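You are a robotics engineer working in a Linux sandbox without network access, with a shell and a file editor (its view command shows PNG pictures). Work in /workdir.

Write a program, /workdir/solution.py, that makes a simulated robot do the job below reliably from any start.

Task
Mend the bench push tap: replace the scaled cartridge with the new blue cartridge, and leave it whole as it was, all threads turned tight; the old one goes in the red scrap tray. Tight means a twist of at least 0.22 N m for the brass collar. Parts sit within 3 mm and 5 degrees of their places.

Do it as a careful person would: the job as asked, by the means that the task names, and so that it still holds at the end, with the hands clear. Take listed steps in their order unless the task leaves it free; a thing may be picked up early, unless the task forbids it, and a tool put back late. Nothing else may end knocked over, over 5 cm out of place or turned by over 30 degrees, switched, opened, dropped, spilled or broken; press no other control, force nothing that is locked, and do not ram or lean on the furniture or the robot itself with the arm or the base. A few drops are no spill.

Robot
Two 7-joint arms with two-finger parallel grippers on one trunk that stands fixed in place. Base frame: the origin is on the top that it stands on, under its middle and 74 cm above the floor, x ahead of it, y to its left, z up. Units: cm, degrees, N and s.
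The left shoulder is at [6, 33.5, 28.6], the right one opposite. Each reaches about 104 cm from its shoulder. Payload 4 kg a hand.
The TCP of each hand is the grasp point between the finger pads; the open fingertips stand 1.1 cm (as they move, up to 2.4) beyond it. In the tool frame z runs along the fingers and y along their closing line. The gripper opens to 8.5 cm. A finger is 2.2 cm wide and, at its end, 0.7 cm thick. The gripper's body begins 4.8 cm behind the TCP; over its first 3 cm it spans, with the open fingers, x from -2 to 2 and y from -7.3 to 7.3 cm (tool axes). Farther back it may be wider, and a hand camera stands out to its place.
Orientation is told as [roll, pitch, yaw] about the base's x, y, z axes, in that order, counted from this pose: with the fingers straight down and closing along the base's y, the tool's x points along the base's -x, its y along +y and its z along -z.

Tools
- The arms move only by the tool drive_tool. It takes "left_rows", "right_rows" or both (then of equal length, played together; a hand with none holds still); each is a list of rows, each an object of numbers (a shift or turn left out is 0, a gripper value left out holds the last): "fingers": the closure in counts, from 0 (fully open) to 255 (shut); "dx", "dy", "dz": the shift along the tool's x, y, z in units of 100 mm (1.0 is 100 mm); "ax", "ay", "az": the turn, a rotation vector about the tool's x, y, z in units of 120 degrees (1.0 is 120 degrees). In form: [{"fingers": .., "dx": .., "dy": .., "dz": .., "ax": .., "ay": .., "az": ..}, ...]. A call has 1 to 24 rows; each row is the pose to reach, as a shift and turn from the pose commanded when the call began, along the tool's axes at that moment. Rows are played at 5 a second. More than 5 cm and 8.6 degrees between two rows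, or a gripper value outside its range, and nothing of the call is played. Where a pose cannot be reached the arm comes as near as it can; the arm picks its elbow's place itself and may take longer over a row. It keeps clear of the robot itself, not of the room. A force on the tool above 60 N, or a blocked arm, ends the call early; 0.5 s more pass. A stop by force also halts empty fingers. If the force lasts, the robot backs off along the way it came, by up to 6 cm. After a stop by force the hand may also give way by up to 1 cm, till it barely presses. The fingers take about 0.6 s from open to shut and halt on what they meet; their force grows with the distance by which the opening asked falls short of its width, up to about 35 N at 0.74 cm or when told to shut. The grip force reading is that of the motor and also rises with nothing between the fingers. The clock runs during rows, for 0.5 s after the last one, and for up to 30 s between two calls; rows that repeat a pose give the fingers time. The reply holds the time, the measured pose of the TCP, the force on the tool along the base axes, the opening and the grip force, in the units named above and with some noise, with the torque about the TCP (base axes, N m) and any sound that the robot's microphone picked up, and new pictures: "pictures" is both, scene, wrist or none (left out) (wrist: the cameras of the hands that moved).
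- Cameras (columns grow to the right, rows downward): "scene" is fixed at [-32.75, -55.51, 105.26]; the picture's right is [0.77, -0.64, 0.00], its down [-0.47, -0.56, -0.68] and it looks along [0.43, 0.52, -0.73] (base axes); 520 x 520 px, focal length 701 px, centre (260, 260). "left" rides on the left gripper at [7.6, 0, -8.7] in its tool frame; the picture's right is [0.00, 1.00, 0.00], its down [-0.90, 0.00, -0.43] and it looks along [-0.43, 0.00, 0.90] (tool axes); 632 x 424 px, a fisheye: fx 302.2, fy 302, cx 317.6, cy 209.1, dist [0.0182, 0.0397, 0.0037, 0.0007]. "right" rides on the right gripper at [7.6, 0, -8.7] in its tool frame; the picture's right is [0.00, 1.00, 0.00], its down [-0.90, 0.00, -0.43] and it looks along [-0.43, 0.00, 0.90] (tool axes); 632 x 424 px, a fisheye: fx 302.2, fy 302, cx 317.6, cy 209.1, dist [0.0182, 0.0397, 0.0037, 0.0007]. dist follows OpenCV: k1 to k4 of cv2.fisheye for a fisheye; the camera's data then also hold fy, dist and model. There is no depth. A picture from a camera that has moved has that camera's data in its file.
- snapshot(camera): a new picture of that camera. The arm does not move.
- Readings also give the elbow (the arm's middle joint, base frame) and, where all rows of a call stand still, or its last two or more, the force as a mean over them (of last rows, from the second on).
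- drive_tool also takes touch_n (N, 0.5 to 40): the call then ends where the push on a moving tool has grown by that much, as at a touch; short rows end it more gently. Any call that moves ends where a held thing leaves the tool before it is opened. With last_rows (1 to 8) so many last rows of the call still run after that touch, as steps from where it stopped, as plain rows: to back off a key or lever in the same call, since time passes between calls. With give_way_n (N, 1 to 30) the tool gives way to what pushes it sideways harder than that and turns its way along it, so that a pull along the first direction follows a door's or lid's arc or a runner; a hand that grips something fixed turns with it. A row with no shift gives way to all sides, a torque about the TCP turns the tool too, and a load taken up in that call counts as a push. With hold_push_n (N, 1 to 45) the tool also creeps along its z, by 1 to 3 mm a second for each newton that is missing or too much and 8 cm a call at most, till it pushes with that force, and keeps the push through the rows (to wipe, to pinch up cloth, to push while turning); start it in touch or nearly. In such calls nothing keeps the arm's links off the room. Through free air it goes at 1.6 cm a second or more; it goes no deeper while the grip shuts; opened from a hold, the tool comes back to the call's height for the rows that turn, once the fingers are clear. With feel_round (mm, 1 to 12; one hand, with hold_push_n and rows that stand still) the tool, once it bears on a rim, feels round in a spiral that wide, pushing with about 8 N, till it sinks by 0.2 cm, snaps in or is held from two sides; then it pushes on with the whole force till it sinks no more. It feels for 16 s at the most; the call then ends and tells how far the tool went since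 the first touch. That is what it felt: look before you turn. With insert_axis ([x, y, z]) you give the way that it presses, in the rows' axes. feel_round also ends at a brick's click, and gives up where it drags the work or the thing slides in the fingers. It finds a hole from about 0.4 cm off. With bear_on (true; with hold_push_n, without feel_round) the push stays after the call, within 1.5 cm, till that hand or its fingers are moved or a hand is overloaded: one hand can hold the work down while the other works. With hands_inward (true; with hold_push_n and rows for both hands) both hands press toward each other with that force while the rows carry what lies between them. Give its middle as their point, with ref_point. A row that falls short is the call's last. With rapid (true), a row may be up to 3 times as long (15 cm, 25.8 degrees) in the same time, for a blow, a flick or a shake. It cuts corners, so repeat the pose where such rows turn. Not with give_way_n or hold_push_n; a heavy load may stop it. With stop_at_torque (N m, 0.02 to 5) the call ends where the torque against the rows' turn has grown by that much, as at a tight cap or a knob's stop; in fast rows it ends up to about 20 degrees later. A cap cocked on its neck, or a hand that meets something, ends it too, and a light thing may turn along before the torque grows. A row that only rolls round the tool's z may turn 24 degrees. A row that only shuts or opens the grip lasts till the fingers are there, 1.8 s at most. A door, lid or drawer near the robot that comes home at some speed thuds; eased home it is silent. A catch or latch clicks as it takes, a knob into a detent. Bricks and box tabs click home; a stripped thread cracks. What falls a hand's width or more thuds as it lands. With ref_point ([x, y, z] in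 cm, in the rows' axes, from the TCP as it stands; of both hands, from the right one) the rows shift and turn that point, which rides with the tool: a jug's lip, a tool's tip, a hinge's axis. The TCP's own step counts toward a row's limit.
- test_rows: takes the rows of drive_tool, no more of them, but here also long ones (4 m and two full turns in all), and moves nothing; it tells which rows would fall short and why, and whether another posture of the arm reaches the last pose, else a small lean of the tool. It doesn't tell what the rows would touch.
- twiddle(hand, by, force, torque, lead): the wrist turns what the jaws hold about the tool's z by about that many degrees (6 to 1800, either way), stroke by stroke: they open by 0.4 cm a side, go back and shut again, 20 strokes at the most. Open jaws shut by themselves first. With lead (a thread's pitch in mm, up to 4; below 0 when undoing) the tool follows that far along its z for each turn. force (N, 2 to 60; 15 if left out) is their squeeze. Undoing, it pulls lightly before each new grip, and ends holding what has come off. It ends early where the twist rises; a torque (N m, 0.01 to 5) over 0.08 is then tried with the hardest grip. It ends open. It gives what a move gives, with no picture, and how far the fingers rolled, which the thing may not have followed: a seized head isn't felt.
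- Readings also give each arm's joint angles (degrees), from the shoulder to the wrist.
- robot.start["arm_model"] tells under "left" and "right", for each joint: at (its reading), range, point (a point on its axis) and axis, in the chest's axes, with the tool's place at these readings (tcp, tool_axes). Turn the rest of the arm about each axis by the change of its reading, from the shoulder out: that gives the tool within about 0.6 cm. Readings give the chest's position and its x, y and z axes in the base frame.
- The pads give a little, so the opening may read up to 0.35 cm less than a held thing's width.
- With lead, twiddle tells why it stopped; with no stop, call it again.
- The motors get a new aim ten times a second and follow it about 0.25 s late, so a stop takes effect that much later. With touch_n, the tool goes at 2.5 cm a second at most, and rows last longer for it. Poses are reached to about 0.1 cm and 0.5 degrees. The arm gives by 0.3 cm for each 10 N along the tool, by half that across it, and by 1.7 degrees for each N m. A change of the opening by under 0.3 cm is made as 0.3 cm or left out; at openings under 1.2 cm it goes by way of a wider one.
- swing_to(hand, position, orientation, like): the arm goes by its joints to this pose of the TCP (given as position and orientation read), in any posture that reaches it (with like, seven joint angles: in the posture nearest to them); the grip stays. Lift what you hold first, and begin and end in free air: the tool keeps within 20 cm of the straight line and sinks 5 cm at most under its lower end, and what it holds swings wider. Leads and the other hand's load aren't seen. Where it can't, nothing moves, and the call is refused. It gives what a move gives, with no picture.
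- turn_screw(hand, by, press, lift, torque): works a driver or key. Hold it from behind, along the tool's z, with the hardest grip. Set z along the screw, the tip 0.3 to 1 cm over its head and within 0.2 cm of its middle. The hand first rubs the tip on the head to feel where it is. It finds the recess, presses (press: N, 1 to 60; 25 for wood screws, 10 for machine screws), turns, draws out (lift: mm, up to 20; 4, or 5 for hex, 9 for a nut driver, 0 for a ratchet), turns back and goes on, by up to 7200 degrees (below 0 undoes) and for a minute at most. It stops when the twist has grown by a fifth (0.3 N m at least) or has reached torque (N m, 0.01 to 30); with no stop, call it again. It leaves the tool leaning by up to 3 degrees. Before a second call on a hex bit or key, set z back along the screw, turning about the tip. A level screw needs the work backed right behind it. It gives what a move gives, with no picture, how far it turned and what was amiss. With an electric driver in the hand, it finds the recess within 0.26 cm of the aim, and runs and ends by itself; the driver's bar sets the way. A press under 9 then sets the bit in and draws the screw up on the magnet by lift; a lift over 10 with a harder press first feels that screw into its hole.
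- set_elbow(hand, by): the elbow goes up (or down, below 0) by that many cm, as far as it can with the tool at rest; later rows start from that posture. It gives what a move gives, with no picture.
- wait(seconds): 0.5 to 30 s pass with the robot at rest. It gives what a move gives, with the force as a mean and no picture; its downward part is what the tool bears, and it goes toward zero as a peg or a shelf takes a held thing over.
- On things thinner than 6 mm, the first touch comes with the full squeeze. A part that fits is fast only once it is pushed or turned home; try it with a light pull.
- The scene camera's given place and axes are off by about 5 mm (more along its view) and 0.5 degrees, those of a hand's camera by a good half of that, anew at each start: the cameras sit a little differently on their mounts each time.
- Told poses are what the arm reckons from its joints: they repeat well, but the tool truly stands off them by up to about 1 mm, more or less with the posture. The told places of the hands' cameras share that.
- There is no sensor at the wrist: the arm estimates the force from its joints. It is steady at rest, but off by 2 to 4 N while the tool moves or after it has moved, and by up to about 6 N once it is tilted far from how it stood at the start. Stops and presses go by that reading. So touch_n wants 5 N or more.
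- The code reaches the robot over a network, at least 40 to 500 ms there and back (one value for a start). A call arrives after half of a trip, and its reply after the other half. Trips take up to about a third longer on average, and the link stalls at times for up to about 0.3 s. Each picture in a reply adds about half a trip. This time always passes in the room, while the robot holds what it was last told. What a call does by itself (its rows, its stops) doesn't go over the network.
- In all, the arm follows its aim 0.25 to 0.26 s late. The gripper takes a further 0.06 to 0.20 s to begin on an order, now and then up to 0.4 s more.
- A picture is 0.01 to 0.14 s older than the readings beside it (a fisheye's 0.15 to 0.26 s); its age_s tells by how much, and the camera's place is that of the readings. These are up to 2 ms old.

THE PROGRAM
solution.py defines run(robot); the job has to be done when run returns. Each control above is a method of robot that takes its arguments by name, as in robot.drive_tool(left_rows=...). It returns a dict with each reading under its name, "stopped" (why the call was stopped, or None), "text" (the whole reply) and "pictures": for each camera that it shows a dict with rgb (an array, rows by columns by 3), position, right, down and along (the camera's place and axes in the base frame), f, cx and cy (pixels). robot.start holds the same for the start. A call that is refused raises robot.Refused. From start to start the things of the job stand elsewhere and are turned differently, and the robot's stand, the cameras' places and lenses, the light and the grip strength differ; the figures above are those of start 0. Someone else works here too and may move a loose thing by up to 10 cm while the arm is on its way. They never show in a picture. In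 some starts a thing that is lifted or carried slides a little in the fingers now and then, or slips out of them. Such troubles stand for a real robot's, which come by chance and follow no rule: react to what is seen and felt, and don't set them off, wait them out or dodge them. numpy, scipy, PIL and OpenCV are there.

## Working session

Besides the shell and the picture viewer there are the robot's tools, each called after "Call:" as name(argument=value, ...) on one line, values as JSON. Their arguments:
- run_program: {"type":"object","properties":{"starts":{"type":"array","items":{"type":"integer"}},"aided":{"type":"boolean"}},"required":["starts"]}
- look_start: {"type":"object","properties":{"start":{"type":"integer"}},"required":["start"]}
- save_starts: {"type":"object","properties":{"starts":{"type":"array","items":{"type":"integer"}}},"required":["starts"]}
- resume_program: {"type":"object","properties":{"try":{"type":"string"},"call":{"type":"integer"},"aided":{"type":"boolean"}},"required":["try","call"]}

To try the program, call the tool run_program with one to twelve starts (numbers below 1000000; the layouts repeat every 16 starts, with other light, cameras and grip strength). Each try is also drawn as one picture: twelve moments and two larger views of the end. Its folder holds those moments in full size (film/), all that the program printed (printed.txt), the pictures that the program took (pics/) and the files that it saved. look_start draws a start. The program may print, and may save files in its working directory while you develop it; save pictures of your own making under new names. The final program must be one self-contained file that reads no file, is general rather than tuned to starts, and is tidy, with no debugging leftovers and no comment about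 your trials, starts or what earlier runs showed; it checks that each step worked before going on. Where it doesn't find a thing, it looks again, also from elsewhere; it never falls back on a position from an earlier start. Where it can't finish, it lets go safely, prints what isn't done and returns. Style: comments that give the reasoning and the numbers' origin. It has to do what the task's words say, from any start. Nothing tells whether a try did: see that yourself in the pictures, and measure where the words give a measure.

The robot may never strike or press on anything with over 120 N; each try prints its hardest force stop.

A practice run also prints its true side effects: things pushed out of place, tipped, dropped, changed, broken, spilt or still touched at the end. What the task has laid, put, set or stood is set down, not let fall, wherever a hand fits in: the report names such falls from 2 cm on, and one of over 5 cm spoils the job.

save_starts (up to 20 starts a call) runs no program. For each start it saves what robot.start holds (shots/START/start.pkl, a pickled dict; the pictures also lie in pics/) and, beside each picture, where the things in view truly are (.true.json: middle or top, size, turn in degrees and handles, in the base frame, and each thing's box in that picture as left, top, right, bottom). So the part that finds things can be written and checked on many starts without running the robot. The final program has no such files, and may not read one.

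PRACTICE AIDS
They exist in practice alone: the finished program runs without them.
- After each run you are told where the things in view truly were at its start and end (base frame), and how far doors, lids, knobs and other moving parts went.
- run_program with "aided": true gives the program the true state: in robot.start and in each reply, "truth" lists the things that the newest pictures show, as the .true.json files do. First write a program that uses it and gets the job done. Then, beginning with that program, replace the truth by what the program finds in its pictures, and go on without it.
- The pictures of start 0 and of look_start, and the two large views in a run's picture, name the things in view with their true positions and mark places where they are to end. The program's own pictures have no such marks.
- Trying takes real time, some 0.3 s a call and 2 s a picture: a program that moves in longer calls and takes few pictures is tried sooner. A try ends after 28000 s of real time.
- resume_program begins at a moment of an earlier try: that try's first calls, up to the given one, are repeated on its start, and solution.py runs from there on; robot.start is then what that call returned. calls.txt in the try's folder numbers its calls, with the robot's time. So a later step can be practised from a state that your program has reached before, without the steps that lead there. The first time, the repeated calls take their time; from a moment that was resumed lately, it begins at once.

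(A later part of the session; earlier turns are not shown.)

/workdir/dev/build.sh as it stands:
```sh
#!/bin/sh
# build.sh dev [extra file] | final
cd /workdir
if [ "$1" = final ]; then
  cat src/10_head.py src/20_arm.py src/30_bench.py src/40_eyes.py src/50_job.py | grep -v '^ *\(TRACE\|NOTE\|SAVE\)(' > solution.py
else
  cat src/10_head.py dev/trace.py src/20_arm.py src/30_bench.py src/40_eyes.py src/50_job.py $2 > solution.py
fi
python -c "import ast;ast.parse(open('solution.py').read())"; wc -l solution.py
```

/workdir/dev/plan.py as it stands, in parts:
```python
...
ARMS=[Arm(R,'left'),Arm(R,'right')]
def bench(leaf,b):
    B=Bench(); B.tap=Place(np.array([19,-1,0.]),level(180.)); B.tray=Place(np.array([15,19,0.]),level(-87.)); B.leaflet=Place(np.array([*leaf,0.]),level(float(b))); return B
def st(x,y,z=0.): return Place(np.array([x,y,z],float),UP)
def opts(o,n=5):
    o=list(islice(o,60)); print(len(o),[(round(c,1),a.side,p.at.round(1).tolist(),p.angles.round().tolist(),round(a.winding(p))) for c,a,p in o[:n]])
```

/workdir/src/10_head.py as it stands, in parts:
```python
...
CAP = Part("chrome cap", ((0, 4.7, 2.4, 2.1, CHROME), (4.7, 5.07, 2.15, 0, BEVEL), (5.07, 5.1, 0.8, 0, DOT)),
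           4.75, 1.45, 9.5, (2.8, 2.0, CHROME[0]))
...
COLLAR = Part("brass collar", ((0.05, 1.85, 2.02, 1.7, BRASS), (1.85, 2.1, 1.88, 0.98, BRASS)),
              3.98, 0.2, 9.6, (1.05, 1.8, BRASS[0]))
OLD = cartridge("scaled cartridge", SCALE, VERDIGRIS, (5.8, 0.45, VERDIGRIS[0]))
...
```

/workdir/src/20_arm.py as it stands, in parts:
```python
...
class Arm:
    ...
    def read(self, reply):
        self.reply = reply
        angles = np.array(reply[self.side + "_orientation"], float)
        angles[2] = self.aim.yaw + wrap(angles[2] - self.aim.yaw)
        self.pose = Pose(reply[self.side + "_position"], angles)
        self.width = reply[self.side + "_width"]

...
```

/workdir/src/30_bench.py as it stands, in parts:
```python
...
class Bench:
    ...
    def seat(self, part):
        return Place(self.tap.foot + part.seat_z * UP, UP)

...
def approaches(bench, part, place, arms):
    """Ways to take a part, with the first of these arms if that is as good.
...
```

```bash
cd /workdir; cat src/50_job.py
```

```text
# --------------------------------------------------------------------------- handling the parts

# From the first the whole work area shows; the others look behind the tap and into its corners.
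VIEWPOINTS = ((20, 0, 30), (20, -15, 24), (20, 15, 24), (9, -13, 24), (9, 13, 24))


class Hands:
    """Looks for parts, takes them and puts them down. One arm works while the other waits aside."""

    def __init__(self, robot):
        self.bench = Bench()
        self.arm, self.other = Arm(robot, "right"), Arm(robot, "left")
        self.taps = {}  # the tap as each arm reckons it: the two differ by up to 0.2 cm

    @property
    def arms(self):
        return [self.arm, self.other]

    def rest(self, arm):
        """High and off to the arm's own side, where the other arm never comes.

        Straight lines let the elbow wander and may leave the wrist wound; a swing undoes both. It
        strays and may sink by 5 cm, so it begins well above the leaflet."""
        at = np.array([32.0, arm.sign * 52.0, 45.0])
        goal = Pose(at, [0, 0, arm.yaw_for(at, 100)])
        if np.linalg.norm(arm.aim.at - at) > 1:
            arm.go(*route(self.bench, arm, arm.aim.upright().at_height(at[2])), step=4.0)
            if arm.pose.at[2] < 38 or not arm.swing(goal):
                arm.go(goal, step=4.0)
                arm.swing(goal)

    def use(self, arm):
        if arm is not self.arm:
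            self.arm, self.other = arm, self.arm
            self.bench.tap = self.taps.get(arm, self.bench.tap)
        self.rest(self.other)

    def travel(self, goal):
        stopped = self.arm.go(*route(self.bench, self.arm, goal))
        if stopped:
            self.arm.missed.append(goal)
            raise Mishap(f"the arm did not arrive ({stopped})")

    def first_in_reach(self, options):
        """The pose of the best option that the robot itself finds in reach; its arm gets the bench.

        If there is none, the arm's posture may be at fault, so all are asked again from its rest."""
        for same_options in tee(islice(options, 80)):
            for _, arm, pose in same_options:
                self.use(arm)
                if arm.can_go(*route(self.bench, arm, pose.shifted(RISE * UP)), pose):
                    NOTE("chosen" if not arm.held else "set down", arm.side, pose.at, pose.angles)
                    return pose
            self.rest(self.arm)
        return None

    # ---- looking

    def viewpoints(self):
        arm = self.arm
        for winding, at in product((115, -65), VIEWPOINTS):
            pose = Pose(at, [0, 0, arm.yaw_for(at, winding)])
            if clearance(self.bench.solids(), hand_points(WIDEST), [pose]) > 2.0 and arm.reaches(pose):
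                for _ in range(2):
                    if arm.can_go(*route(self.bench, arm, pose)):
                        yield pose
                        break
                    self.rest(arm)

    def seek(self, name, find):
        """Look from one viewpoint after another until sure; failing that, go by the best fit."""
        fits = []
        for pose in self.viewpoints():
            self.travel(pose)
            fits.append(find(self.arm.look()))
            NOTE("seek", name, fits[-1])
            if fits[-1][0] > SURE:
                break
        agreement, place = best_of(fits)
        if agreement < FAINT:
            raise Mishap(f"the {name} was not found")
        return place

    def find_missing(self):
        """Nothing is planned while a thing's place is unknown."""
        bench = self.bench
        if bench.tray is None:
            bench.tray = self.seek("red scrap tray", Picture.find_tray)
        for part in (NEW, OLD, COLLAR, CAP):
            if part not in bench.places and part is not self.arm.held:
                bench.places[part] = self.seek(part.name, lambda picture: picture.search(part, bench))

    def still_there(self, picture, part, between_fingers=False):
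        """Fit a part anew, unless it is hidden. False if it has moved; if it is gone, its place is forgotten."""
        bench, was = self.bench, self.bench.places[part]
        if picture.shows(part_points(part, was), bench.solids([part])).mean() < 0.2:
            return True
        fit = picture.refine(part, was, 1.5, bench)
        if fit[0] < SURE:
            elsewhere = picture.search(part, bench)
            if elsewhere[0] > max(fit[0] + 0.1, SEEN):  # a near tie goes to the known place
                fit = elsewhere
        NOTE("still", part.name, fit)
        if between_fingers and fit[0] < SEEN:   # shutting them tells more than a faint fit does
            return True
        if fit[0] < FAINT:
            del bench.places[part]
            return False
        bench.places[part] = fit[1]
        return not was.differs(fit[1])

    def neighbours_still_there(self, picture, but):
        """The same for the loose things that are near the hand and in plain view."""
        bench, arm = self.bench, self.arm
        load, tray, still = part_solids(arm.held, arm.load) if arm.held else [], bench.tray, True
        NOTE("tray shows", picture.shows(tray_outline(tray, picture.eye).points, load).mean())
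        if level_distance(tray.foot, arm.pose.at) < 15 and picture.shows(tray_outline(tray, picture.eye).points, load).mean() > 0.7:
            agreement, seen = picture.match(tray_outline, tray, sideways(2.5) + [turn(25 * UP)], load, reach=0.8)
            NOTE("tray", agreement, seen)
            bench.tray = seen if agreement > SURE else None
            still = agreement > SURE and not tray.differs(seen)
        for part, place in list(bench.places.items()):
            if (part is not but and not bench.on_tap(place) and level_distance(place.foot, arm.pose.at) < 15
                    and picture.shows(part_points(part, place), bench.solids([part]) + load).mean() > 0.9):
                still &= self.still_there(picture, part)
        return still

    def follow_load(self):
        """Look how the held part sits in the fingers now. Returns the picture."""
        arm = self.arm
        picture = arm.look()
        agreement, place = picture.in_hand(arm.held, arm.taken.in_base(arm.pose), self.bench.solids())
        if agreement > FAINT:
            arm.grip = arm.squared(place)
        NOTE("load", agreement, arm.grip, arm.load)
        return picture

    def load_height(self):
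        """Of the held part's foot, as a fresh look shows it."""
        self.follow_load()
        return self.arm.load.foot[2]

    # ---- taking and putting down

    def grasp(self, part, arms=None):
        """Shut the fingers on a part, wherever it has got to."""
        bench = self.bench
        for attempt in range(8):
            self.find_missing()
            place = bench.places[part]
            NOTE("want", part.name, place)
            task = bench, part, place, arms or self.arms
            pose = self.first_in_reach(chain(approaches(*task), last_resorts(*task)))
            if pose is None:
                del bench.places[part]
            elif self.grasp_at(part, pose, wary=attempt < 2):
                bench.phantoms.clear()
                return
            if part not in bench.places:
                bench.phantoms.append(place)
        raise GiveUp(f"the {part.name} could not be gripped")

    def grasp_at(self, part, pose, wary):
        """One go, with a look from above and another from close by. If wary, the neighbours are checked too."""
        arm, bench, planned = self.arm, self.bench, self.bench.places[part]
        opening = opening_for(part, planned.in_tool(pose).axis[1])
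        arm.fingers(opening)
        self.travel(pose.shifted(RISE * UP))
        picture = arm.look()
        if not self.still_there(picture, part) or wary and not self.neighbours_still_there(picture, part):
            return False
        pose = pose.shifted(bench.places[part].point(part.tips_z) - planned.point(part.tips_z))
        arm.settle(pose.shifted(RISE * UP))
        if not arm.feel(pose) and self.still_there(arm.look(), part, True) and arm.grasp(part, planned.lying):
            bench.vacated = bench.places.pop(part)
            arm.taken = arm.grip = arm.squared(bench.vacated)
            return True
        if arm.width < EMPTY:
            del bench.places[part]
        arm.fingers(opening)
        arm.go(pose.shifted(RISE * UP))
        return False

    def lift(self):
        """Straight up: slowly while a snap lets go, then clear of the tap or of the part's neighbours."""
        arm = self.arm
        if arm.go(arm.aim.shifted(1.5 * UP), step=0.4):
            raise GiveUp(f"the {arm.held.name} is stuck")
        arm.go(arm.aim.shifted((RISE - 1.5) * UP), step=1.5)
        self.follow_load()

    def let_go(self, place):
        """Leave the held part at that place, rise, and return the picture from there."""
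        arm, part = self.arm, self.arm.held
        self.bench.places[part] = place
        arm.fingers(arm.width + SLACK)
        arm.go(arm.aim.shifted(RISE * UP))
        return arm.look()

    def set_down(self):
        """Lower the held part by touch, and open only once a look shows it on the ground."""
        arm, part, bench = self.arm, self.arm.held, self.bench
        for attempt in range(5):
            self.find_missing()
            pose = self.first_in_reach(landings(bench, arm, self.arms))
            if pose is None:
                break
            place = arm.grip.in_base(pose)
            self.travel(pose.shifted(RISE * UP))
            picture = self.follow_load()
            if attempt < 2 and not self.neighbours_still_there(picture, part):
                continue
            pose = pose_for(arm.grip, place, pose.yaw)
            arm.go(pose.shifted(2.5 * UP))
            arm.feel(pose.shifted(-0.8 * UP), 6.0)
            # Each further go trusts the touch more: the part may have slid farther than the look tells.
            if self.load_height() < place.foot[2] + 0.8 + 0.5 * attempt:
                picture = self.let_go(bench.put_to_rest(part, arm.load))
                self.still_there(picture, part)
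                return picture
            arm.go(pose.shifted(RISE * UP))
        raise GiveUp(f"the {part.name} could not be set down")

    def lower_onto_tap(self, home, newtons):
        """Line the held part up over the tap and push it down until its foot is at that height."""
        arm, bench = self.arm, self.bench
        yaw = arm.yaw_for(bench.tap.foot, EASY_WINDING)
        top = max([NECK_TOP] + [place.point(part.height)[2] for part, place in bench.places.items() if bench.on_tap(place)])

        def pose_at(height):
            return pose_for(arm.grip, Place(bench.tap.foot + height * UP, UP), yaw)

        for _ in range(3):
            # It may have slid down by 2 cm on the way, unseen.
            self.travel(pose_at(top + 2.5))
            self.follow_load()
            arm.settle(pose_at(top + 1.0))
            arm.feel(pose_at(home - 0.6), newtons)
            snapped = arm.heard("snap")
            if self.load_height() < home + 0.4:
                return snapped
            arm.play([arm.aim] * 3, hold_push_n=newtons, feel_round=3.0, insert_axis=(-arm.aim.axes[2]).tolist())
            snapped = arm.heard("snap")
            if self.load_height() < home + 0.4:
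                return snapped
            arm.go(pose_at(top + 2.5), step=1.0)
        raise Mishap("it does not go onto the tap")

    def leave_on_tap(self, home):
        """Let go, and see that the part stays at that height, within the 3 mm that the task allows."""
        part = self.arm.held
        picture = self.let_go(Place(self.bench.tap.foot + home * UP, UP))
        agreement, place = picture.on_tap(part, self.bench)
        NOTE("left on tap", part.name, agreement, place)
        if agreement < SEEN or abs(place.foot[2] - home) > 0.35:
            raise Mishap("it does not sit where it should")


# ------------------------------------------------------------------------------------- the job

STROKE = 150.0      # of the wrist, about its easy winding
SEAT_TWIST = 0.45   # twice the 0.22 N m asked, as the arm's estimate wanders by 0.2
# For calibrating: the wrist's winding, and where the cap's dot is to be in the tool frame.
DOT_VIEWS = ((-55, (0, 0, 13)), (-55, (0, 0, 3)), (30, (0, 0, 3)), (30, (6, -5, 5)),
             (115, (0, 0, 3)), (115, (6, 5, 5)), (115, (0, 0, 15)))


class Job(Hands):
    """The steps of the repair. Each can be begun again, from wherever its part has got to."""

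    def survey(self):
        """Find everything, and calibrate each camera on the tap, which is its own arm's target too."""
        bench = self.bench
        for arm in self.arms:
            self.rest(arm)
        bench.tap = self.seek("tap", Picture.find_tap)
        agreement, leaflet = self.arm.look().find_leaflet()
        bench.leaflet = leaflet if agreement > SURE else None
        for arm in self.arms:
            self.use(arm)
            dot, pictures = bench.seat(CAP).point(CAP.height), []
            for winding, in_tool in DOT_VIEWS:
                pose = Pose(dot, [0, 0, arm.yaw_for(dot, winding)])
                self.travel(pose.shifted(-pose.axes @ in_tool))
                pictures.append(arm.look())
            arm.camera_error, dot = mounting_error(pictures, dot)
            # The plate looks the same from both ends; only the spout, seen from all sides, tells.
            both_ways = [Place(dot * [1, 1, 0], way * bench.tap.axis) for way in (1, -1)]
            bench.tap = self.taps[arm] = max(both_ways, key=lambda tap: sum(
                picture.match(tap_outline, tap, [turn(5 * UP)], reach=0.8)[0] for picture in pictures))
            NOTE("calibrated", arm.camera_error, bench.tap, bench.leaflet)
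        bench.places.update({part: bench.seat(part) for part in (CAP, COLLAR, OLD)})
        self.find_missing()

    # ---- the collar's thread

    def stroke(self, by, press=0.0, **options):
        """Grip the collar anew and turn it by that many degrees, below 0 to do it up.

        Returns how far the hand turned, and whether it was stopped. The grip is always at the
        seat's height, so it gets deeper as the collar climbs."""
        arm, tap = self.arm, self.bench.tap
        first = arm.yaw_for(tap.foot, EASY_WINDING) - np.sign(by) * STROKE / 2
        start = pose_for(grip_for(COLLAR, 0), self.bench.seat(COLLAR), first)
        arm.fingers(COLLAR.grip_width + 1.2)
        arm.go(start, turn_step=22.0 if abs(arm.aim.angles[:2]).max() < 1 else 8.0)
        if not arm.grasp(COLLAR):
            raise Mishap("the fingers missed it")
        pressed = start.shifted(-press * UP)
        stopped = arm.go(*[pressed] * (press > 0), pressed.turned(by, PITCH * by / 360), **options)
        if press:
            arm.go(arm.aim.shifted(press * UP))
        return abs(arm.pose.yaw - first), bool(stopped)

    def comes_free(self):
        """Pull 0.5 cm, about 12 N on the arm's spring, and see whether the hand follows."""
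        arm = self.arm
        start, height = arm.aim, arm.pose.at[2]
        arm.go(start.shifted(0.5 * UP), start.shifted(0.5 * UP))
        free = arm.pose.at[2] - height > 0.25
        arm.go(start)
        return free

    def unscrew(self):
        for _ in range(14):
            if self.comes_free():
                return
            self.stroke(STROKE, turn_step=15.0)
            free = Place(self.bench.seat(COLLAR).foot + PITCH * THREAD / 360 * UP, UP)
            self.arm.taken = self.arm.grip = self.arm.squared(free)
        raise GiveUp("the brass collar does not come off")

    def screw_tight(self):
        """Turn until the twist rises at the thread's end, and then on until the pads slip.

        The joints' friction can fake a rise, so an earlier one counts only if it keeps coming. The
        slip is what makes sure of the 0.22 N m: it takes 0.4 to 0.7, which the thread bears."""
        # The thread takes within a turn under 0.2 cm of press, about 6 N.
        for _ in range(3):
            turned, _ = self.stroke(-STROKE, press=0.2, turn_step=10.0, stop_at_torque=SEAT_TWIST)
            if not self.comes_free():
                break
        else:
            raise Mishap("its thread does not take")
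        stops = 0
        while not (stops and turned > THREAD - 10):
            if stops > 4:
                raise Mishap("it jams before its seat")
            if turned > THREAD + 3 * STROKE:
                print("The brass collar is turned home, but its twist was not felt to rise.")
                return
            # Slowly in the stroke that may meet the seat: the stop comes a quarter of a second late.
            pace = 5.0 if turned + STROKE > THREAD - 10 else 15.0
            more, stopped = self.stroke(-STROKE, turn_step=pace, stop_at_torque=SEAT_TWIST)
            turned, stops = turned + more, stops + 1 if stopped else 0
            NOTE("turned", turned, stopped)
        self.stroke(-30.0, turn_step=3.0)

    # ---- the steps

    def take(self, part, arms=None):
        self.grasp(part, arms)
        if part is COLLAR and self.bench.on_tap(self.arm.load):
            self.unscrew()
        self.lift()

    def put_aside(self, part):
        self.take(part)
        self.set_down()

    def scrap(self, part):
        bench = self.bench

        def in_tray():
            self.find_missing()
            return bench.in_tray(bench.places[part].point(part.height / 2))

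        fell_in = in_tray()
        over_tray = bench.tray.foot + 8 * UP
        arms = [arm for arm in self.arms if arm.reaches(Pose(over_tray, [0, 0, arm.yaw_for(over_tray, EASY_WINDING)]))]
        if fell_in and not approaches(bench, part, bench.places[part], arms):
            return  # no hand fits in to set it down anew
        self.take(part, arms)
        self.neighbours_still_there(self.set_down(), part)
        if not in_tray():
            raise Mishap("it is not in the tray")

    def take_upright(self, part):
        """A part that does not stand on the bench, squarely and the right way up, is first put so."""
        for _ in range(5):
            self.find_missing()
            if self.bench.places[part].tilt < 10 and not self.bench.on_tap(self.bench.places[part]):
                self.take(part)
                if landing_tilt(part, self.arm.grip) == 0:
                    return
                self.set_down()
            else:
                self.put_aside(part)
        raise GiveUp(f"the {part.name} could not be stood up")

    def fit_cartridge(self, part):
        self.take_upright(part)
        self.lower_onto_tap(part.seat_z, 15.0)
        self.leave_on_tap(part.seat_z)

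    def fit_collar(self, part):
        self.take_upright(part)
        entry = part.seat_z + PITCH * THREAD / 360
        self.lower_onto_tap(entry, 6.0)
        # The carrying grip may lean or have slid, so the turning begins with a new one.
        self.leave_on_tap(entry)
        self.grasp(part, [self.arm])
        self.screw_tight()
        self.leave_on_tap(part.seat_z)

    def fit_cap(self, part):
        self.take_upright(part)
        if not self.lower_onto_tap(part.seat_z, 25.0):
            self.arm.feel(self.arm.aim.shifted(-1.5 * UP), 38.0)
        self.leave_on_tap(part.seat_z)

    def persist(self, step, part):
        for attempt in range(8):
            try:
                if attempt:
                    self.start_afresh(part)
                return step(part)
            except Mishap as how:
                print(f"The {part.name}: {how}.")
                NOTE("MISHAP", how)
        raise GiveUp(f"the {part.name} kept going wrong")

    def start_afresh(self, part):
        """Empty the hand, and forget where the part is, so that it is looked for."""
        if not self.arm.held:
            self.arm.fingers(max(self.arm.width, part.grip_width + SLACK))
        elif self.bench.on_tap(self.arm.load) and self.arm.load.foot[2] < NECK_TOP:
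            self.let_go(self.arm.load)
        else:
            self.set_down()
        self.bench.places.pop(part, None)
        self.bench.phantoms.clear()

    def stand_down(self):
        """Leave nothing in the hands, and the hands clear."""
        if self.arm.held:
            try:
                self.start_afresh(self.arm.held)
            except (GiveUp, Mishap, self.arm.robot.Refused):
                self.arm.held = None
                self.arm.feel(self.arm.aim.at_height(2.5), 6.0)
                self.arm.fingers(WIDEST)
        for arm in self.arms:
            self.rest(arm)


def run(robot):
    job = Job(robot)
    steps = [("take the chrome cap off", job.put_aside, CAP),
             ("unscrew the brass collar", job.put_aside, COLLAR),
             ("put the scaled cartridge in the tray", job.scrap, OLD),
             ("fit the blue cartridge", job.fit_cartridge, NEW),
             ("screw the brass collar tight", job.fit_collar, COLLAR),
             ("press the chrome cap on", job.fit_cap, CAP)]
    try:
        job.survey()
        while steps:
            job.persist(*steps[0][1:])
            del steps[0]
        print("The tap is mended.")
    except (GiveUp, Mishap, robot.Refused) as why:
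        print(f"Stopped: {why}. Not done: {'; '.join(step[0] for step in steps)}.")
    job.stand_down()
```

```bash
cd /workdir; cat dev/awk.py; cat dev/story.py; for s in 217 221; do echo == $s; cat runs/031_start$s/printed.txt | head -30; done
```

```text
def run(robot):
    rng = np.random.default_rng(int(robot.start["pictures"]["scene"]["rgb"][::7, ::7].sum()))
    job = Job(robot); job.survey(); b = job.bench
    job.persist(job.put_aside, CAP)
    parts = [NEW, CAP]
    if rng.random() < 0.5:
        job.persist(job.put_aside, COLLAR); parts = [COLLAR, NEW, CAP]
    job.persist(job.take_upright, parts[0])
    for k in range(4):
        part, arm = job.arm.held, job.arm
        for _ in range(3000):
            g = np.array([19 + rng.normal(0, 6), -4 + rng.normal(0, 6), 0]); yaw = arm.yaw_for(g, rng.uniform(-120, 120))
            pose = Pose(g, [0, rng.choice([-40, 50]), yaw]); pose = pose.shifted(g + (rng.uniform(6, 9)) * UP - arm.grip.in_base(pose).point(part.height / 2))
            pts = np.vstack([hand_points(part.grip_width + 2), part_points(part, arm.grip)])
            if level_distance(g, b.tap.foot) < 10 and arm.reaches(pose) and clearance(b.solids(), pts, [pose.shifted(h * UP) for h in (0, 3, 6, 9)]) > 0.7 and arm.can_go(*route(b, arm, pose.shifted(8 * UP)), pose):
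                break
        try:
            job.travel(pose.shifted(8 * UP)); arm.go(pose); arm.fingers(part.grip_width + 2); arm.go(pose.shifted(8 * UP))
        except Mishap:
            pass
        arm.look(); t = _truth(robot.snapshot(camera="scene")).get(part.name.split()[0])
        NOTE("MISHAP dropped on purpose", t)
        try:
            if part is not parts[(k + 1) % len(parts)]:
                job.persist(lambda p: (job.take_upright(p), job.set_down()), part)
            print(part.name, t, "ok")
            if k < 3: job.persist(job.take_upright, parts[(k + 1) % len(parts)])
        except GiveUp as e:
            print(part.name, t, "FAILED", e); break
    job.stand_down()
import sys,re
for d in sys.argv[1:]:
    L=[l.strip() for l in open(d+'/log.txt')]; print('==',d); out=[]
    for i,l in enumerate(L):
        if l.startswith('note MISHAP'):
            # truth of the next shots, and the seeks that follow
            j=i+1; seeks=[]; tr=''
            while j<len(L) and not L[j].startswith(('note want','note MISHAP')):
                if L[j].startswith('note seek'): seeks.append(L[j][10:])
                if L[j].startswith('shot'): last=L[j]; tr=tr+L[j]
                j+=1
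            name=next((x for x in reversed(L[:i]) if x.startswith('note want')),'note want ? ?').split()[2]
            m=re.findall(r"'%s': \((\[.*?\]), (\d+)\)"%name,tr)
            best=max(seeks,key=lambda s:float(re.search(r'(-?[\d.]+) (<|None)',s).group(1))) if seeks else ''
            k=j+1; n=1
            while k<len(L) and not L[k].startswith(('note load','note MISHAP')): n+=L[k].startswith('note want'); k+=1
            print('  ',l[12:34],'|',name,'true',m[-1] if m else None,'| views',len(seeks),best.split(' ',2)[-1],'| tries',n)
== 217
blue cartridge ([15.5, -9.5, 1.5], 84) ok
chrome cap ([17.1, -16.3, 2.6], 180) FAILED the chrome cap could not be stood up
== 221
brass collar ([18.3, -6.7, 1.7], 0) FAILED the brass collar could not be gripped
```

```bash
cd /workdir; for s in 217 221; do echo == $s; python dev/story.py runs/031_start$s | cut -c1-200 | tail -70; done
```

```text
== 217
== runs/031_start217
   dropped on purpose [15 | blue true ('[15.5, -9.5, 1.5]', '84') | views 1 0.44 <[18.26, -7.78, 1.22] t84 b-146> | tries 1
   dropped on purpose [17 | chrome true ('[17.1, -16.3, 2.6]', '180') | views 1 0.6 <[17.23, -16.36, 5.1] t180 b0> | tries 1
== 221
== runs/031_start221
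   dropped on purpose [18 | brass true ('[18.3, -6.7, 1.7]', '0') | views 1 0.62 <[18.34, -6.78, 0.0] t0 b0> | tries 8
```

```bash
cd /workdir; for s in 217 221; do echo == $s; awk '/dropped on purpose/{c++} c>=1' runs/031_start$s/log.txt | grep '^note' | cut -c1-150 | tail -48; done
```

```text
== 217
== 221
```

```bash
cd /workdir; for s in 217 221; do echo == $s; grep -a '^ *note' runs/031_start$s/log.txt | awk '/dropped on purpose/{c++} c>=1' | cut -c1-150 | tail -52; done
```

```text
== 217
   note want chrome cap <[15.62, -17.3, 2.4] t90 b-159>
   note chosen left [13.24, -18.22, 3.5] [0.0, 0.0, 21.24]
   note still chrome cap 0.38 <[15.55, -17.34, 2.4] t90 b-158>
   note tray shows 0.7
   note still blue cartridge 0.58 <[7.88, -10.08, 0.0] t0 b0>
   note still chrome cap 0.26 <[15.46, -17.04, 2.4] t90 b-155>
   note load 0.21 <[-2.5, 0.0, 1.21] t89 b0> <[15.55, -17.37, 9.81] t91 b-159>
   note set down left [18.06, -13.97, 3.64] [0.0, 0.63, 29.03]
   note load 0.19 <[-2.52, 0.0, 1.23] t90 b-0> <[20.24, -12.76, 9.87] t90 b-151>
   note tray shows 0.8
   note still blue cartridge 0.49 <[7.85, -10.08, 0.0] t0 b0>
   note load 0.25 <[-2.48, 0.0, 1.08] t90 b-0> <[20.2, -12.8, 2.43] t90 b-151>
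   note still chrome cap 0.36 <[20.11, -12.63, 2.4] t90 b-154>
   note want chrome cap <[20.11, -12.63, 2.4] t90 b-154>
   note chosen left [17.81, -13.75, 3.5] [0.0, 0.0, 26.02]
   note still chrome cap 0.34 <[20.11, -12.63, 2.4] t90 b-154>
   note tray shows 0.85
   note still blue cartridge 0.52 <[7.88, -10.08, 0.0] t0 b0>
   note still chrome cap 0.25 <[20.08, -12.66, 2.4] t90 b-154>
   note load 0.19 <[-2.58, 0.0, 1.46] t90 b0> <[20.14, -12.59, 9.56] t90 b-154>
   note set down left [18.0, -14.04, 3.84] [0.0, -0.41, 89.03]
   note load 0.26 <[-2.49, 0.0, 1.09] t90 b-0> <[18.06, -11.54, 10.24] t90 b-91>
   note tray shows 0.0
   note still blue cartridge 0.51 <[7.79, -10.05, 0.0] t0 b0>
   note load 0.22 <[-2.55, 0.0, 1.47] t91 b-0> <[18.08, -11.41, 2.02] t89 b-91>
   note still chrome cap 0.32 <[17.76, -11.57, 2.4] t90 b-91>
   note want chrome cap <[17.76, -11.57, 2.4] t90 b-91>
   note chosen left [17.72, -14.12, 3.5] [0.0, 0.0, 89.0]
   note still chrome cap 0.34 <[18.02, -11.57, 2.4] t90 b-94>
   note tray shows 0.0
   note still blue cartridge 0.53 <[7.82, -10.05, 0.0] t0 b0>
   note still chrome cap 0.2 <[18.0, -11.57, 2.4] t90 b-93>
   note load 0.26 <[-2.59, 0.0, 0.97] t90 b-0> <[17.93, -11.57, 9.95] t90 b-91>
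   note set down left [17.97, -14.02, 3.38] [0.0, 0.3, 29.03]
   note load 0.22 <[-2.61, 0.0, 1.05] t90 b-0> <[20.27, -12.78, 9.73] t89 b-151>
   note tray shows 0.94
   note still blue cartridge 0.48 <[7.85, -10.08, 0.0] t0 b0>
   note load 0.28 <[-2.58, -0.0, 0.97] t90 b0> <[20.24, -12.85, 2.54] t90 b-151>
   note still chrome cap 0.34 <[20.52, -13.13, 2.4] t90 b-153>
   note want chrome cap <[20.52, -13.13, 2.4] t90 b-153>
   note chosen left [17.25, -14.75, 3.25] [0.0, -40.0, 26.52]
   note still chrome cap 0.21 <[20.6, -13.17, 2.4] t90 b-154>
   note tray shows 0.86
   note still blue cartridge 0.54 <[7.88, -10.11, 0.0] t0 b0>
   note still chrome cap 0.12 <[21.1, -13.98, 2.4] t90 b-166>
   note load 0.25 <[-2.23, -0.0, 2.94] t130 b0> <[20.53, -13.1, 9.94] t90 b-154>
   note set down left [15.63, -16.47, 3.6] [0.0, 50.0, 39.96]
   note load 0.53 <[-2.31, 0.0, 3.1] t129 b-0> <[14.93, -16.96, 7.34] t1 b-148>
   note tray shows 0.0
   note still blue cartridge 0.44 <[7.95, -10.11, 0.0] t0 b0>
   note load 0.42 <[-2.49, 0.0, 3.21] t129 b-0> <[15.02, -16.94, -0.31] t1 b-145>
   note still chrome cap 0.62 <[15.0, -17.01, 0.0] t0 b0>
== 221
   note seek brass collar 0.26 <[20.28, -6.17, 2.02] t90 b-165>
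   note seek brass collar 0.23 <[18.96, -4.91, 2.52] t90 b-138>
   note seek brass collar 0.21 <[20.4, -5.44, 2.52] t90 b-145>
   note seek brass collar 0.29 <[18.86, -6.55, 2.02] t90 b-155>
   note seek brass collar 0.0 None
   note seek brass collar 0.26 <[16.43, -6.3, 2.02] t90 b-12>
   note seek brass collar 0.3 <[18.96, -6.47, 2.02] t90 b-163>
   note want brass collar <[19.43, -5.23, 2.52] t90 b-132>
   note seek brass collar 0.3 <[18.22, -6.88, 2.52] t90 b81>
   note seek brass collar 0.35 <[16.56, -5.94, 2.02] t90 b-28>
   note seek brass collar 0.3 <[18.74, -6.18, 2.52] t90 b-155>
   note seek brass collar 0.26 <[17.86, -6.18, 2.02] t90 b-67>
   note seek brass collar 0.21 <[18.2, -6.75, 2.52] t90 b116>
   note seek brass collar 0.22 <[18.96, -6.68, 2.52] t90 b115>
   note seek brass collar 0.3 <[18.78, -6.51, 2.02] t90 b-152>
   note seek brass collar 0.0 None
   note seek brass collar 0.27 <[18.05, -6.6, 2.02] t90 b-28>
   note seek brass collar 0.3 <[18.94, -6.19, 2.02] t90 b-148>
   note want brass collar <[16.56, -5.94, 2.02] t90 b-28>
   note seek brass collar 0.29 <[18.24, -6.9, 2.52] t90 b80>
   note seek brass collar 0.33 <[18.45, -6.84, 2.02] t90 b153>
   note seek brass collar 0.3 <[18.77, -6.19, 2.52] t90 b-155>
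   note seek brass collar 0.29 <[17.91, -5.41, 2.02] t90 b-79>
   note seek brass collar 0.21 <[18.2, -6.66, 2.52] t90 b116>
   note seek brass collar 0.21 <[18.53, -6.62, 2.52] t90 b25>
   note seek brass collar 0.29 <[18.76, -6.55, 2.02] t90 b-149>
   note seek brass collar 0.0 None
   note seek brass collar 0.24 <[18.71, -7.17, 2.02] t90 b140>
   note seek brass collar 0.3 <[18.47, -5.71, 2.02] t90 b-99>
   note want brass collar <[18.45, -6.84, 2.02] t90 b153>
   note seek brass collar 0.29 <[18.19, -7.0, 2.52] t90 b76>
   note seek brass collar 0.27 <[17.38, -5.88, 2.02] t90 b-46>
   note seek brass collar 0.3 <[18.72, -6.19, 2.52] t90 b-155>
   note seek brass collar 0.29 <[18.17, -6.97, 2.02] t90 b111>
   note seek brass collar 0.23 <[17.61, -6.43, 2.52] t90 b60>
   note seek brass collar 0.19 <[18.38, -6.82, 2.52] t90 b101>
   note seek brass collar 0.28 <[18.78, -6.62, 2.02] t90 b-155>
   note seek brass collar 0.0 None
   note seek brass collar 0.3 <[17.92, -6.64, 2.02] t90 b-22>
   note seek brass collar 0.31 <[18.97, -6.31, 2.02] t90 b-152>
   note want brass collar <[18.97, -6.31, 2.02] t90 b-152>
   note seek brass collar 0.29 <[18.2, -6.8, 2.52] t90 b82>
   note seek brass collar 0.25 <[17.39, -5.87, 2.02] t90 b-47>
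   note seek brass collar 0.26 <[18.35, -5.81, 2.52] t90 b-172>
   note seek brass collar 0.35 <[18.28, -7.58, 2.02] t90 b101>
   note seek brass collar 0.2 <[18.24, -6.74, 2.52] t90 b120>
   note seek brass collar 0.2 <[18.44, -6.64, 2.52] t90 b24>
   note seek brass collar 0.24 <[18.23, -7.32, 2.02] t90 b67>
   note seek brass collar 0.0 None
   note seek brass collar 0.23 <[17.94, -5.23, 2.02] t90 b-74>
   note seek brass collar 0.27 <[18.49, -5.69, 2.02] t90 b-101>
   note want brass collar <[18.28, -7.58, 2.02] t90 b101>
```

```bash
cd /workdir; grep -a '^ *note' runs/031_start221/log.txt | awk '/dropped on purpose/{c++} c>=1' | cut -c1-150 | head -16; grep -a calibrated runs/031_start221/log.txt | cut -c1-200; cat dev/plan.py; for s in 216; do echo == $s; cat runs/031_start$s/printed.txt;  grep -a '^ *note' runs/031_start$s/log.txt | awk '/dropped on purpose/{c++} c>=1' | grep -v 'tray shows\|still\|load' | cut -c1-150 | head -60; done
```

```text
   note MISHAP dropped on purpose [18.3, -6.7, 1.7] 0
   note seek brass collar 0.62 <[18.34, -6.78, 0.0] t0 b0>
   note want brass collar <[18.34, -6.78, 0.0] t0 b0>
   note seek brass collar 0.34 <[18.39, -6.86, 2.1] t180 b0>
   note seek brass collar 0.36 <[18.34, -6.61, 2.1] t180 b0>
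   note seek brass collar 0.29 <[18.74, -6.21, 2.52] t90 b-155>
   note seek brass collar 0.35 <[18.54, -6.69, 2.1] t180 b0>
   note seek brass collar 0.25 <[18.16, -6.57, 2.6] t180 b0>
   note seek brass collar 0.28 <[18.21, -6.77, 2.6] t180 b0>
   note seek brass collar 0.38 <[18.15, -7.22, 2.02] t90 b40>
   note seek brass collar 0.0 None
   note seek brass collar 0.35 <[18.28, -6.55, 2.1] t180 b0>
   note seek brass collar 0.3 <[19.04, -6.27, 2.02] t90 b-153>
   note want brass collar <[18.15, -7.22, 2.02] t90 b40>
   note seek brass collar 0.33 <[19.46, -5.31, 2.52] t90 b-132>
   note seek brass collar 0.36 <[18.37, -6.64, 2.1] t180 b0>
   note calibrated [-0.01, 0.16, 0.12, -0.31, 0.4, 0.05] <[19.09, -0.91, 0.0] t90 b180> <[28.08, 1.38, 0.0] t90 b-4>
   note calibrated [0.24, 0.11, 0.24, -0.3, 0.09, 0.29] <[18.96, -1.02, 0.0] t90 b180> <[28.08, 1.38, 0.0] t90 b-4>
exec(open('dev/off.py').read())
class R: start=pickle.load(open('shots/0/start.pkl','rb'))
ARMS=[Arm(R,'left'),Arm(R,'right')]
def bench(leaf,b):
    B=Bench(); B.tap=Place(np.array([19,-1,0.]),level(180.)); B.tray=Place(np.array([15,19,0.]),level(-87.)); B.leaflet=Place(np.array([*leaf,0.]),level(float(b))); return B
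def st(x,y,z=0.): return Place(np.array([x,y,z],float),UP)
def opts(o,n=5):
    o=list(islice(o,60)); print(len(o),[(round(c,1),a.side,p.at.round(1).tolist(),p.angles.round().tolist(),round(a.winding(p))) for c,a,p in o[:n]])
== 216
blue cartridge ([22.6, -9.3, 3.2], 0) ok
chrome cap ([11.4, -15.2, 2.6], 180) ok
blue cartridge ([14.3, -8.9, 3.2], 0) ok
The chrome cap: the arm did not arrive (out of reach).
The chrome cap: the arm did not arrive (out of reach).
The chrome cap: the arm did not arrive (out of reach).
chrome cap ([7.7, -20.8, 2.4], 90) ok
   note MISHAP dropped on purpose [22.6, -9.3, 3.2] 0
   note seek blue cartridge 0.41 <[22.59, -9.09, 0.0] t0 b0>
   note want blue cartridge <[22.59, -9.09, 0.0] t0 b0>
   note chosen left [22.59, -9.09, 6.33] [0.0, 0.0, 81.19]
   note set down left [8.0, -9.99, 6.33] [0.0, 0.41, 77.55]
   note want chrome cap <[16.97, -13.87, 0.0] t0 b0>
   note chosen left [16.97, -13.87, 3.55] [0.0, 0.0, 42.96]
   note MISHAP dropped on purpose [11.4, -15.2, 2.6] 180
   note seek chrome cap 0.68 <[11.53, -15.01, 5.1] t180 b0>
   note want chrome cap <[11.53, -15.01, 5.1] t180 b0>
   note chosen left [11.96, -15.58, 3.77] [0.0, -40.0, 126.43]
   note want chrome cap <[1.71, -8.92, 2.4] t90 b-146>
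   note chosen right [-1.3, -10.97, 3.25] [0.0, -40.0, 34.29]
   note seek chrome cap 0.68 <[11.51, -15.16, 5.1] t180 b0>
   note want chrome cap <[11.51, -15.16, 5.1] t180 b0>
   note chosen left [11.93, -15.73, 3.77] [0.0, -40.0, 126.39]
   note want chrome cap <[7.21, -2.4, 2.4] t90 b43>
   note seek chrome cap 0.67 <[11.53, -14.98, 5.1] t180 b0>
   note want chrome cap <[11.53, -14.98, 5.1] t180 b0>
   note chosen left [11.96, -15.55, 3.77] [0.0, -40.0, 126.44]
   note set down left [7.76, -19.74, 3.14] [0.0, 48.96, 168.14]
   note seek blue cartridge 0.4 <[7.97, -10.0, 0.0] t0 b0>
   note seek blue cartridge 0.63 <[7.89, -10.05, 0.0] t0 b0>
   note set down left [7.81, -19.75, 3.68] [0.0, 49.59, 168.14]
   note seek blue cartridge 0.4 <[7.97, -10.03, 0.0] t0 b0>
   note set down left [7.82, -19.75, 3.66] [0.0, 49.59, 168.14]
   note want chrome cap <[6.27, -19.44, 2.4] t90 b-10>
   note chosen left [9.85, -20.09, 3.25] [0.0, -40.0, 169.66]
   note set down left [15.28, -19.75, 3.61] [0.0, 50.0, 160.52]
   note want chrome cap <[16.01, -19.94, 0.0] t0 b0>
   note chosen left [16.01, -19.94, 3.55] [0.0, 0.0, -4.46]
   note seek chrome cap 0.75 <[9.42, -23.38, 0.0] t0 b0>
   note want chrome cap <[9.42, -23.38, 0.0] t0 b0>
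   note chosen right [9.71, -22.92, 3.82] [0.0, -30.0, -122.37]
   note set down right [12.55, -17.75, 3.77] [0.0, -31.15, -155.34]
   note want blue cartridge <[7.66, -10.18, 0.0] t0 b0>
   note chosen left [7.66, -10.18, 6.33] [0.0, 0.0, 77.1]
   note MISHAP dropped on purpose [14.3, -8.9, 3.2] 0
   note seek blue cartridge 0.53 <[14.32, -8.75, 0.0] t0 b0>
   note want blue cartridge <[14.32, -8.75, 0.0] t0 b0>
   note chosen left [14.32, -8.75, 6.33] [0.0, 0.0, 101.06]
   note set down left [7.0, -9.94, 6.38] [0.0, 0.74, 91.24]
   note want chrome cap <[12.17, -17.78, 0.0] t0 b0>
   note chosen left [12.17, -17.78, 3.55] [0.0, 0.0, 6.79]
   note MISHAP dropped on purpose [7.7, -20.8, 2.4] 90
   note seek chrome cap 0.59 <[5.07, -20.01, 2.4] t90 b-17>
   note want chrome cap <[5.07, -20.01, 2.4] t90 b-17>
   note chosen right [6.64, -20.49, 3.6] [0.0, -40.0, -16.96]
   note want chrome cap <[5.29, -20.37, 2.4] t90 b-12>
   note chosen left [6.9, -20.71, 3.6] [0.0, -40.0, -12.05]
   note MISHAP the arm did not arrive (out of reach)
   note seek chrome cap 0.58 <[5.09, -19.96, 2.4] t90 b-18>
   note want chrome cap <[5.09, -19.96, 2.4] t90 b-18>
   note chosen right [6.65, -20.47, 3.6] [0.0, -40.0, -18.21]
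   note want chrome cap <[5.26, -20.34, 2.4] t90 b-12>
   note chosen left [6.87, -20.68, 3.6] [0.0, 40.0, 168.04]
   note MISHAP the arm did not arrive (out of reach)
   note seek chrome cap 0.58 <[5.07, -20.02, 2.4] t90 b-17>
   note want chrome cap <[5.07, -20.02, 2.4] t90 b-17>
   note chosen right [6.64, -20.49, 3.6] [0.0, -40.0, -16.88]
```

```bash
cd /workdir; grep -a '^ *note\|^ *shot' runs/031_start216/log.txt | awk '/dropped on purpose/{c++} c>=4' | cut -c1-260 | grep -v 'tray shows' | head -70
```

```text
   note MISHAP dropped on purpose [7.7, -20.8, 2.4] 90
   shot 89 seek {'blue': ([3.3, -11.7, 1.5], 84), 'brass': ([19.0, -1.0, 10.7], 0), 'chrome': ([7.7, -20.8, 2.4], 90), 'scaled': ([19.0, -1.0, 10.6], 0)}
   note seek chrome cap 0.59 <[5.07, -20.01, 2.4] t90 b-17>
   note want chrome cap <[5.07, -20.01, 2.4] t90 b-17>
   note chosen right [6.64, -20.49, 3.6] [0.0, -40.0, -16.96]
   shot 90 grasp_at {'blue': ([3.3, -11.7, 1.5], 84), 'brass': ([19.0, -1.0, 10.7], 0), 'chrome': ([7.7, -20.8, 2.4], 90), 'scaled': ([19.0, -1.0, 10.6], 0)}
   note still chrome cap 0.68 <[5.29, -20.37, 2.4] t90 b-12>
   note want chrome cap <[5.29, -20.37, 2.4] t90 b-12>
   note chosen left [6.9, -20.71, 3.6] [0.0, -40.0, -12.05]
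   note MISHAP the arm did not arrive (out of reach)
   shot 91 seek {'blue': ([3.3, -11.7, 1.5], 84), 'brass': ([19.0, -1.0, 10.7], 0), 'chrome': ([7.7, -20.8, 2.4], 90), 'scaled': ([19.0, -1.0, 10.6], 0)}
   note seek chrome cap 0.58 <[5.09, -19.96, 2.4] t90 b-18>
   note want chrome cap <[5.09, -19.96, 2.4] t90 b-18>
   note chosen right [6.65, -20.47, 3.6] [0.0, -40.0, -18.21]
   shot 92 grasp_at {'blue': ([3.3, -11.7, 1.5], 84), 'brass': ([19.0, -1.0, 10.7], 0), 'chrome': ([7.7, -20.8, 2.4], 90), 'scaled': ([19.0, -1.0, 10.6], 0)}
   note still chrome cap 0.67 <[5.26, -20.34, 2.4] t90 b-12>
   note want chrome cap <[5.26, -20.34, 2.4] t90 b-12>
   note chosen left [6.87, -20.68, 3.6] [0.0, 40.0, 168.04]
   note MISHAP the arm did not arrive (out of reach)
   shot 93 seek {'blue': ([3.3, -11.7, 1.5], 84), 'brass': ([19.0, -1.0, 10.7], 0), 'chrome': ([7.7, -20.8, 2.4], 90), 'scaled': ([19.0, -1.0, 10.6], 0)}
   note seek chrome cap 0.58 <[5.07, -20.02, 2.4] t90 b-17>
   note want chrome cap <[5.07, -20.02, 2.4] t90 b-17>
   note chosen right [6.64, -20.49, 3.6] [0.0, -40.0, -16.88]
   shot 94 grasp_at {'blue': ([3.3, -11.7, 1.5], 84), 'brass': ([19.0, -1.0, 10.7], 0), 'chrome': ([7.7, -20.8, 2.4], 90), 'scaled': ([19.0, -1.0, 10.6], 0)}
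   note still chrome cap 0.68 <[5.29, -20.37, 2.4] t90 b-12>
   note want chrome cap <[5.29, -20.37, 2.4] t90 b-12>
   note chosen left [6.77, -20.69, 3.46] [0.0, 50.0, 168.04]
   note MISHAP the arm did not arrive (out of reach)
   shot 95 seek {'blue': ([3.3, -11.7, 1.5], 84), 'brass': ([19.0, -1.0, 10.7], 0), 'chrome': ([7.7, -20.8, 2.4], 90), 'scaled': ([19.0, -1.0, 10.6], 0)}
   note seek chrome cap 0.59 <[5.07, -20.01, 2.4] t90 b-17>
   note want chrome cap <[5.07, -20.01, 2.4] t90 b-17>
   note chosen right [6.64, -20.49, 3.6] [0.0, -40.0, -16.96]
   shot 96 grasp_at {'blue': ([3.3, -11.7, 1.5], 84), 'brass': ([19.0, -1.0, 10.7], 0), 'chrome': ([7.7, -20.8, 2.4], 90), 'scaled': ([19.0, -1.0, 10.6], 0)}
   note still chrome cap 0.69 <[5.32, -20.39, 2.4] t90 b-12>
   note want chrome cap <[5.32, -20.39, 2.4] t90 b-12>
   note chosen left [7.9, -20.54, 3.79] [0.0, 20.0, 78.39]
   shot 97 grasp_at {'blue': ([3.3, -11.7, 1.5], 84), 'brass': ([19.0, -1.0, 10.7], 0), 'chrome': ([7.7, -20.8, 2.4], 90), 'scaled': ([19.0, -1.0, 10.6], 0)}
   note still chrome cap 0.44 <[4.82, -20.02, 2.4] t90 b-12>
   shot 98 grasp_at {'blue': ([3.3, -11.7, 1.5], 84), 'brass': ([19.0, -1.0, 10.7], 0), 'chrome': ([7.7, -20.8, 2.4], 90), 'scaled': ([19.0, -1.0, 10.6], 0)}
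   note still chrome cap 0.41 <[4.81, -20.12, 2.4] t90 b-11>
   shot 99 follow_load {'blue': ([3.3, -11.7, 1.5], 84), 'brass': ([19.0, -1.0, 10.7], 0), 'chrome': ([7.3, -20.8, 9.9], 91), 'scaled': ([19.0, -1.0, 10.6], 0)}
   note load 0.41 <[-0.01, 2.55, 1.4] t90 b-90> <[4.79, -20.15, 9.98] t90 b-12>
   note set down left [12.01, -17.01, 3.8] [0.0, 0.0, 126.7]
   shot 100 follow_load {'blue': ([3.3, -11.7, 1.5], 84), 'brass': ([19.0, -1.0, 10.7], 0), 'chrome': ([12.0, -17.1, 9.8], 91), 'scaled': ([19.0, -1.0, 10.6], 0)}
   note load 0.44 <[-0.1, 2.55, 1.7] t90 b-90> <[9.8, -18.43, 9.62] t90 b37>
   shot 101 follow_load {'blue': ([3.3, -11.7, 1.5], 84), 'brass': ([19.0, -1.0, 10.7], 0), 'chrome': ([12.1, -17.2, 2.5], 93), 'scaled': ([19.0, -1.0, 10.6], 0)}
   note load 0.45 <[-0.05, 2.55, 1.67] t90 b-90> <[9.96, -18.59, 2.3] t90 b37>
   shot 102 let_go {'blue': ([3.3, -11.7, 1.5], 84), 'brass': ([19.0, -1.0, 10.7], 0), 'chrome': ([13.0, -18.7, 2.4], 90), 'scaled': ([19.0, -1.0, 10.6], 0)}
   note still chrome cap 0.48 <[10.75, -19.96, 2.4] t90 b35>
   note want chrome cap <[10.75, -19.96, 2.4] t90 b35>
   note chosen left [12.84, -18.5, 3.5] [0.0, 0.0, 214.91]
   shot 103 grasp_at {'blue': ([3.3, -11.7, 1.5], 84), 'brass': ([19.0, -1.0, 10.7], 0), 'chrome': ([13.0, -18.7, 2.4], 90), 'scaled': ([19.0, -1.0, 10.6], 0)}
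   note still chrome cap 0.42 <[10.8, -20.06, 2.4] t90 b37>
   note still blue cartridge 0.56 <[5.99, -10.41, 1.22] t84 b-156>
   note want chrome cap <[10.8, -20.06, 2.4] t90 b37>
   note chosen left [12.84, -18.54, 3.5] [0.0, 0.0, 216.7]
   shot 104 grasp_at {'blue': ([3.3, -11.7, 1.5], 84), 'brass': ([19.0, -1.0, 10.7], 0), 'chrome': ([13.0, -18.7, 2.4], 90), 'scaled': ([19.0, -1.0, 10.6], 0)}
   note still chrome cap 0.41 <[10.79, -20.01, 2.4] t90 b36>
   note still blue cartridge 0.56 <[6.02, -10.38, 1.22] t84 b-156>
   shot 105 grasp_at {'blue': ([3.3, -11.7, 1.5], 84), 'brass': ([19.0, -1.0, 10.7], 0), 'chrome': ([13.0, -18.7, 2.4], 90), 'scaled': ([19.0, -1.0, 10.6], 0)}
   note still chrome cap 0.29 <[10.85, -20.08, 2.4] t90 b36>
   shot 106 follow_load {'blue': ([3.3, -11.7, 1.5], 84), 'brass': ([19.0, -1.0, 10.7], 0), 'chrome': ([12.8, -18.5, 9.9], 90), 'scaled': ([19.0, -1.0, 10.6], 0)}
   note load 0.27 <[-2.55, 0.0, 1.13] t91 b-0> <[10.76, -20.06, 9.89] t89 b37>
   note set down left [10.01, -19.0, 3.51] [0.0, -0.53, 169.29]
   shot 107 follow_load {'blue': ([3.3, -11.7, 1.5], 84), 'brass': ([19.0, -1.0, 10.7], 0), 'chrome': ([10.0, -19.0, 9.9], 91), 'scaled': ([19.0, -1.0, 10.6], 0)}
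   note load 0.23 <[-2.57, 0.0, 1.17] t91 b-0> <[7.46, -18.56, 9.94] t90 b-11>
   shot 108 follow_load {'blue': ([3.3, -11.7, 1.5], 84), 'brass': ([19.0, -1.0, 10.7], 0), 'chrome': ([10.0, -19.0, 2.4], 91), 'scaled': ([19.0, -1.0, 10.6], 0)}
   note load 0.4 <[-2.57, 0.0, 1.13] t91 b-0> <[7.45, -18.53, 2.47] t90 b-11>
   shot 109 let_go {'blue': ([3.3, -11.7, 1.5], 84), 'brass': ([19.0, -1.0, 10.7], 0), 'chrome': ([10.0, -18.7, 2.4], 90), 'scaled': ([19.0, -1.0, 10.6], 0)}
   note still chrome cap 0.4 <[7.41, -18.14, 2.4] t90 b-10>
```

```bash
cd /workdir; cat > /tmp/t221.py <<'E'
exec(open('dev/plan.py').read())
B=bench((28.08,1.38),-4)
B.places={OLD:B.seat(OLD),CAP:st(17,-13.9),COLLAR:st(18.34,-6.78)}
opts(approaches(B,COLLAR,B.places[COLLAR],ARMS))
del B.places[CAP]
opts(approaches(B,COLLAR,B.places[COLLAR],ARMS))
E
sh dev/build.sh final; python /tmp/t221.py; grep -a '^ *note' runs/031_start221/log.txt | grep -a 'set down\|seek blue' | head
```

```text
1458 solution.py
1 [(np.float64(1.5), 'left', [18.4, -7.2, 2.7], [0.0, -20.0, 92.0], 12)]
1 [(np.float64(0.7), 'left', [18.4, -7.2, 2.7], [0.0, -20.0, 92.0], 12)]
   note seek blue cartridge 0.48 <[23.2, -8.16, 0.0] t0 b0>
   note set down left [17.0, -14.0, 3.63] [0.0, -0.41, 43.38]
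   note set down left [7.0, -13.0, 1.98] [0.0, -0.1, 31.58]
```

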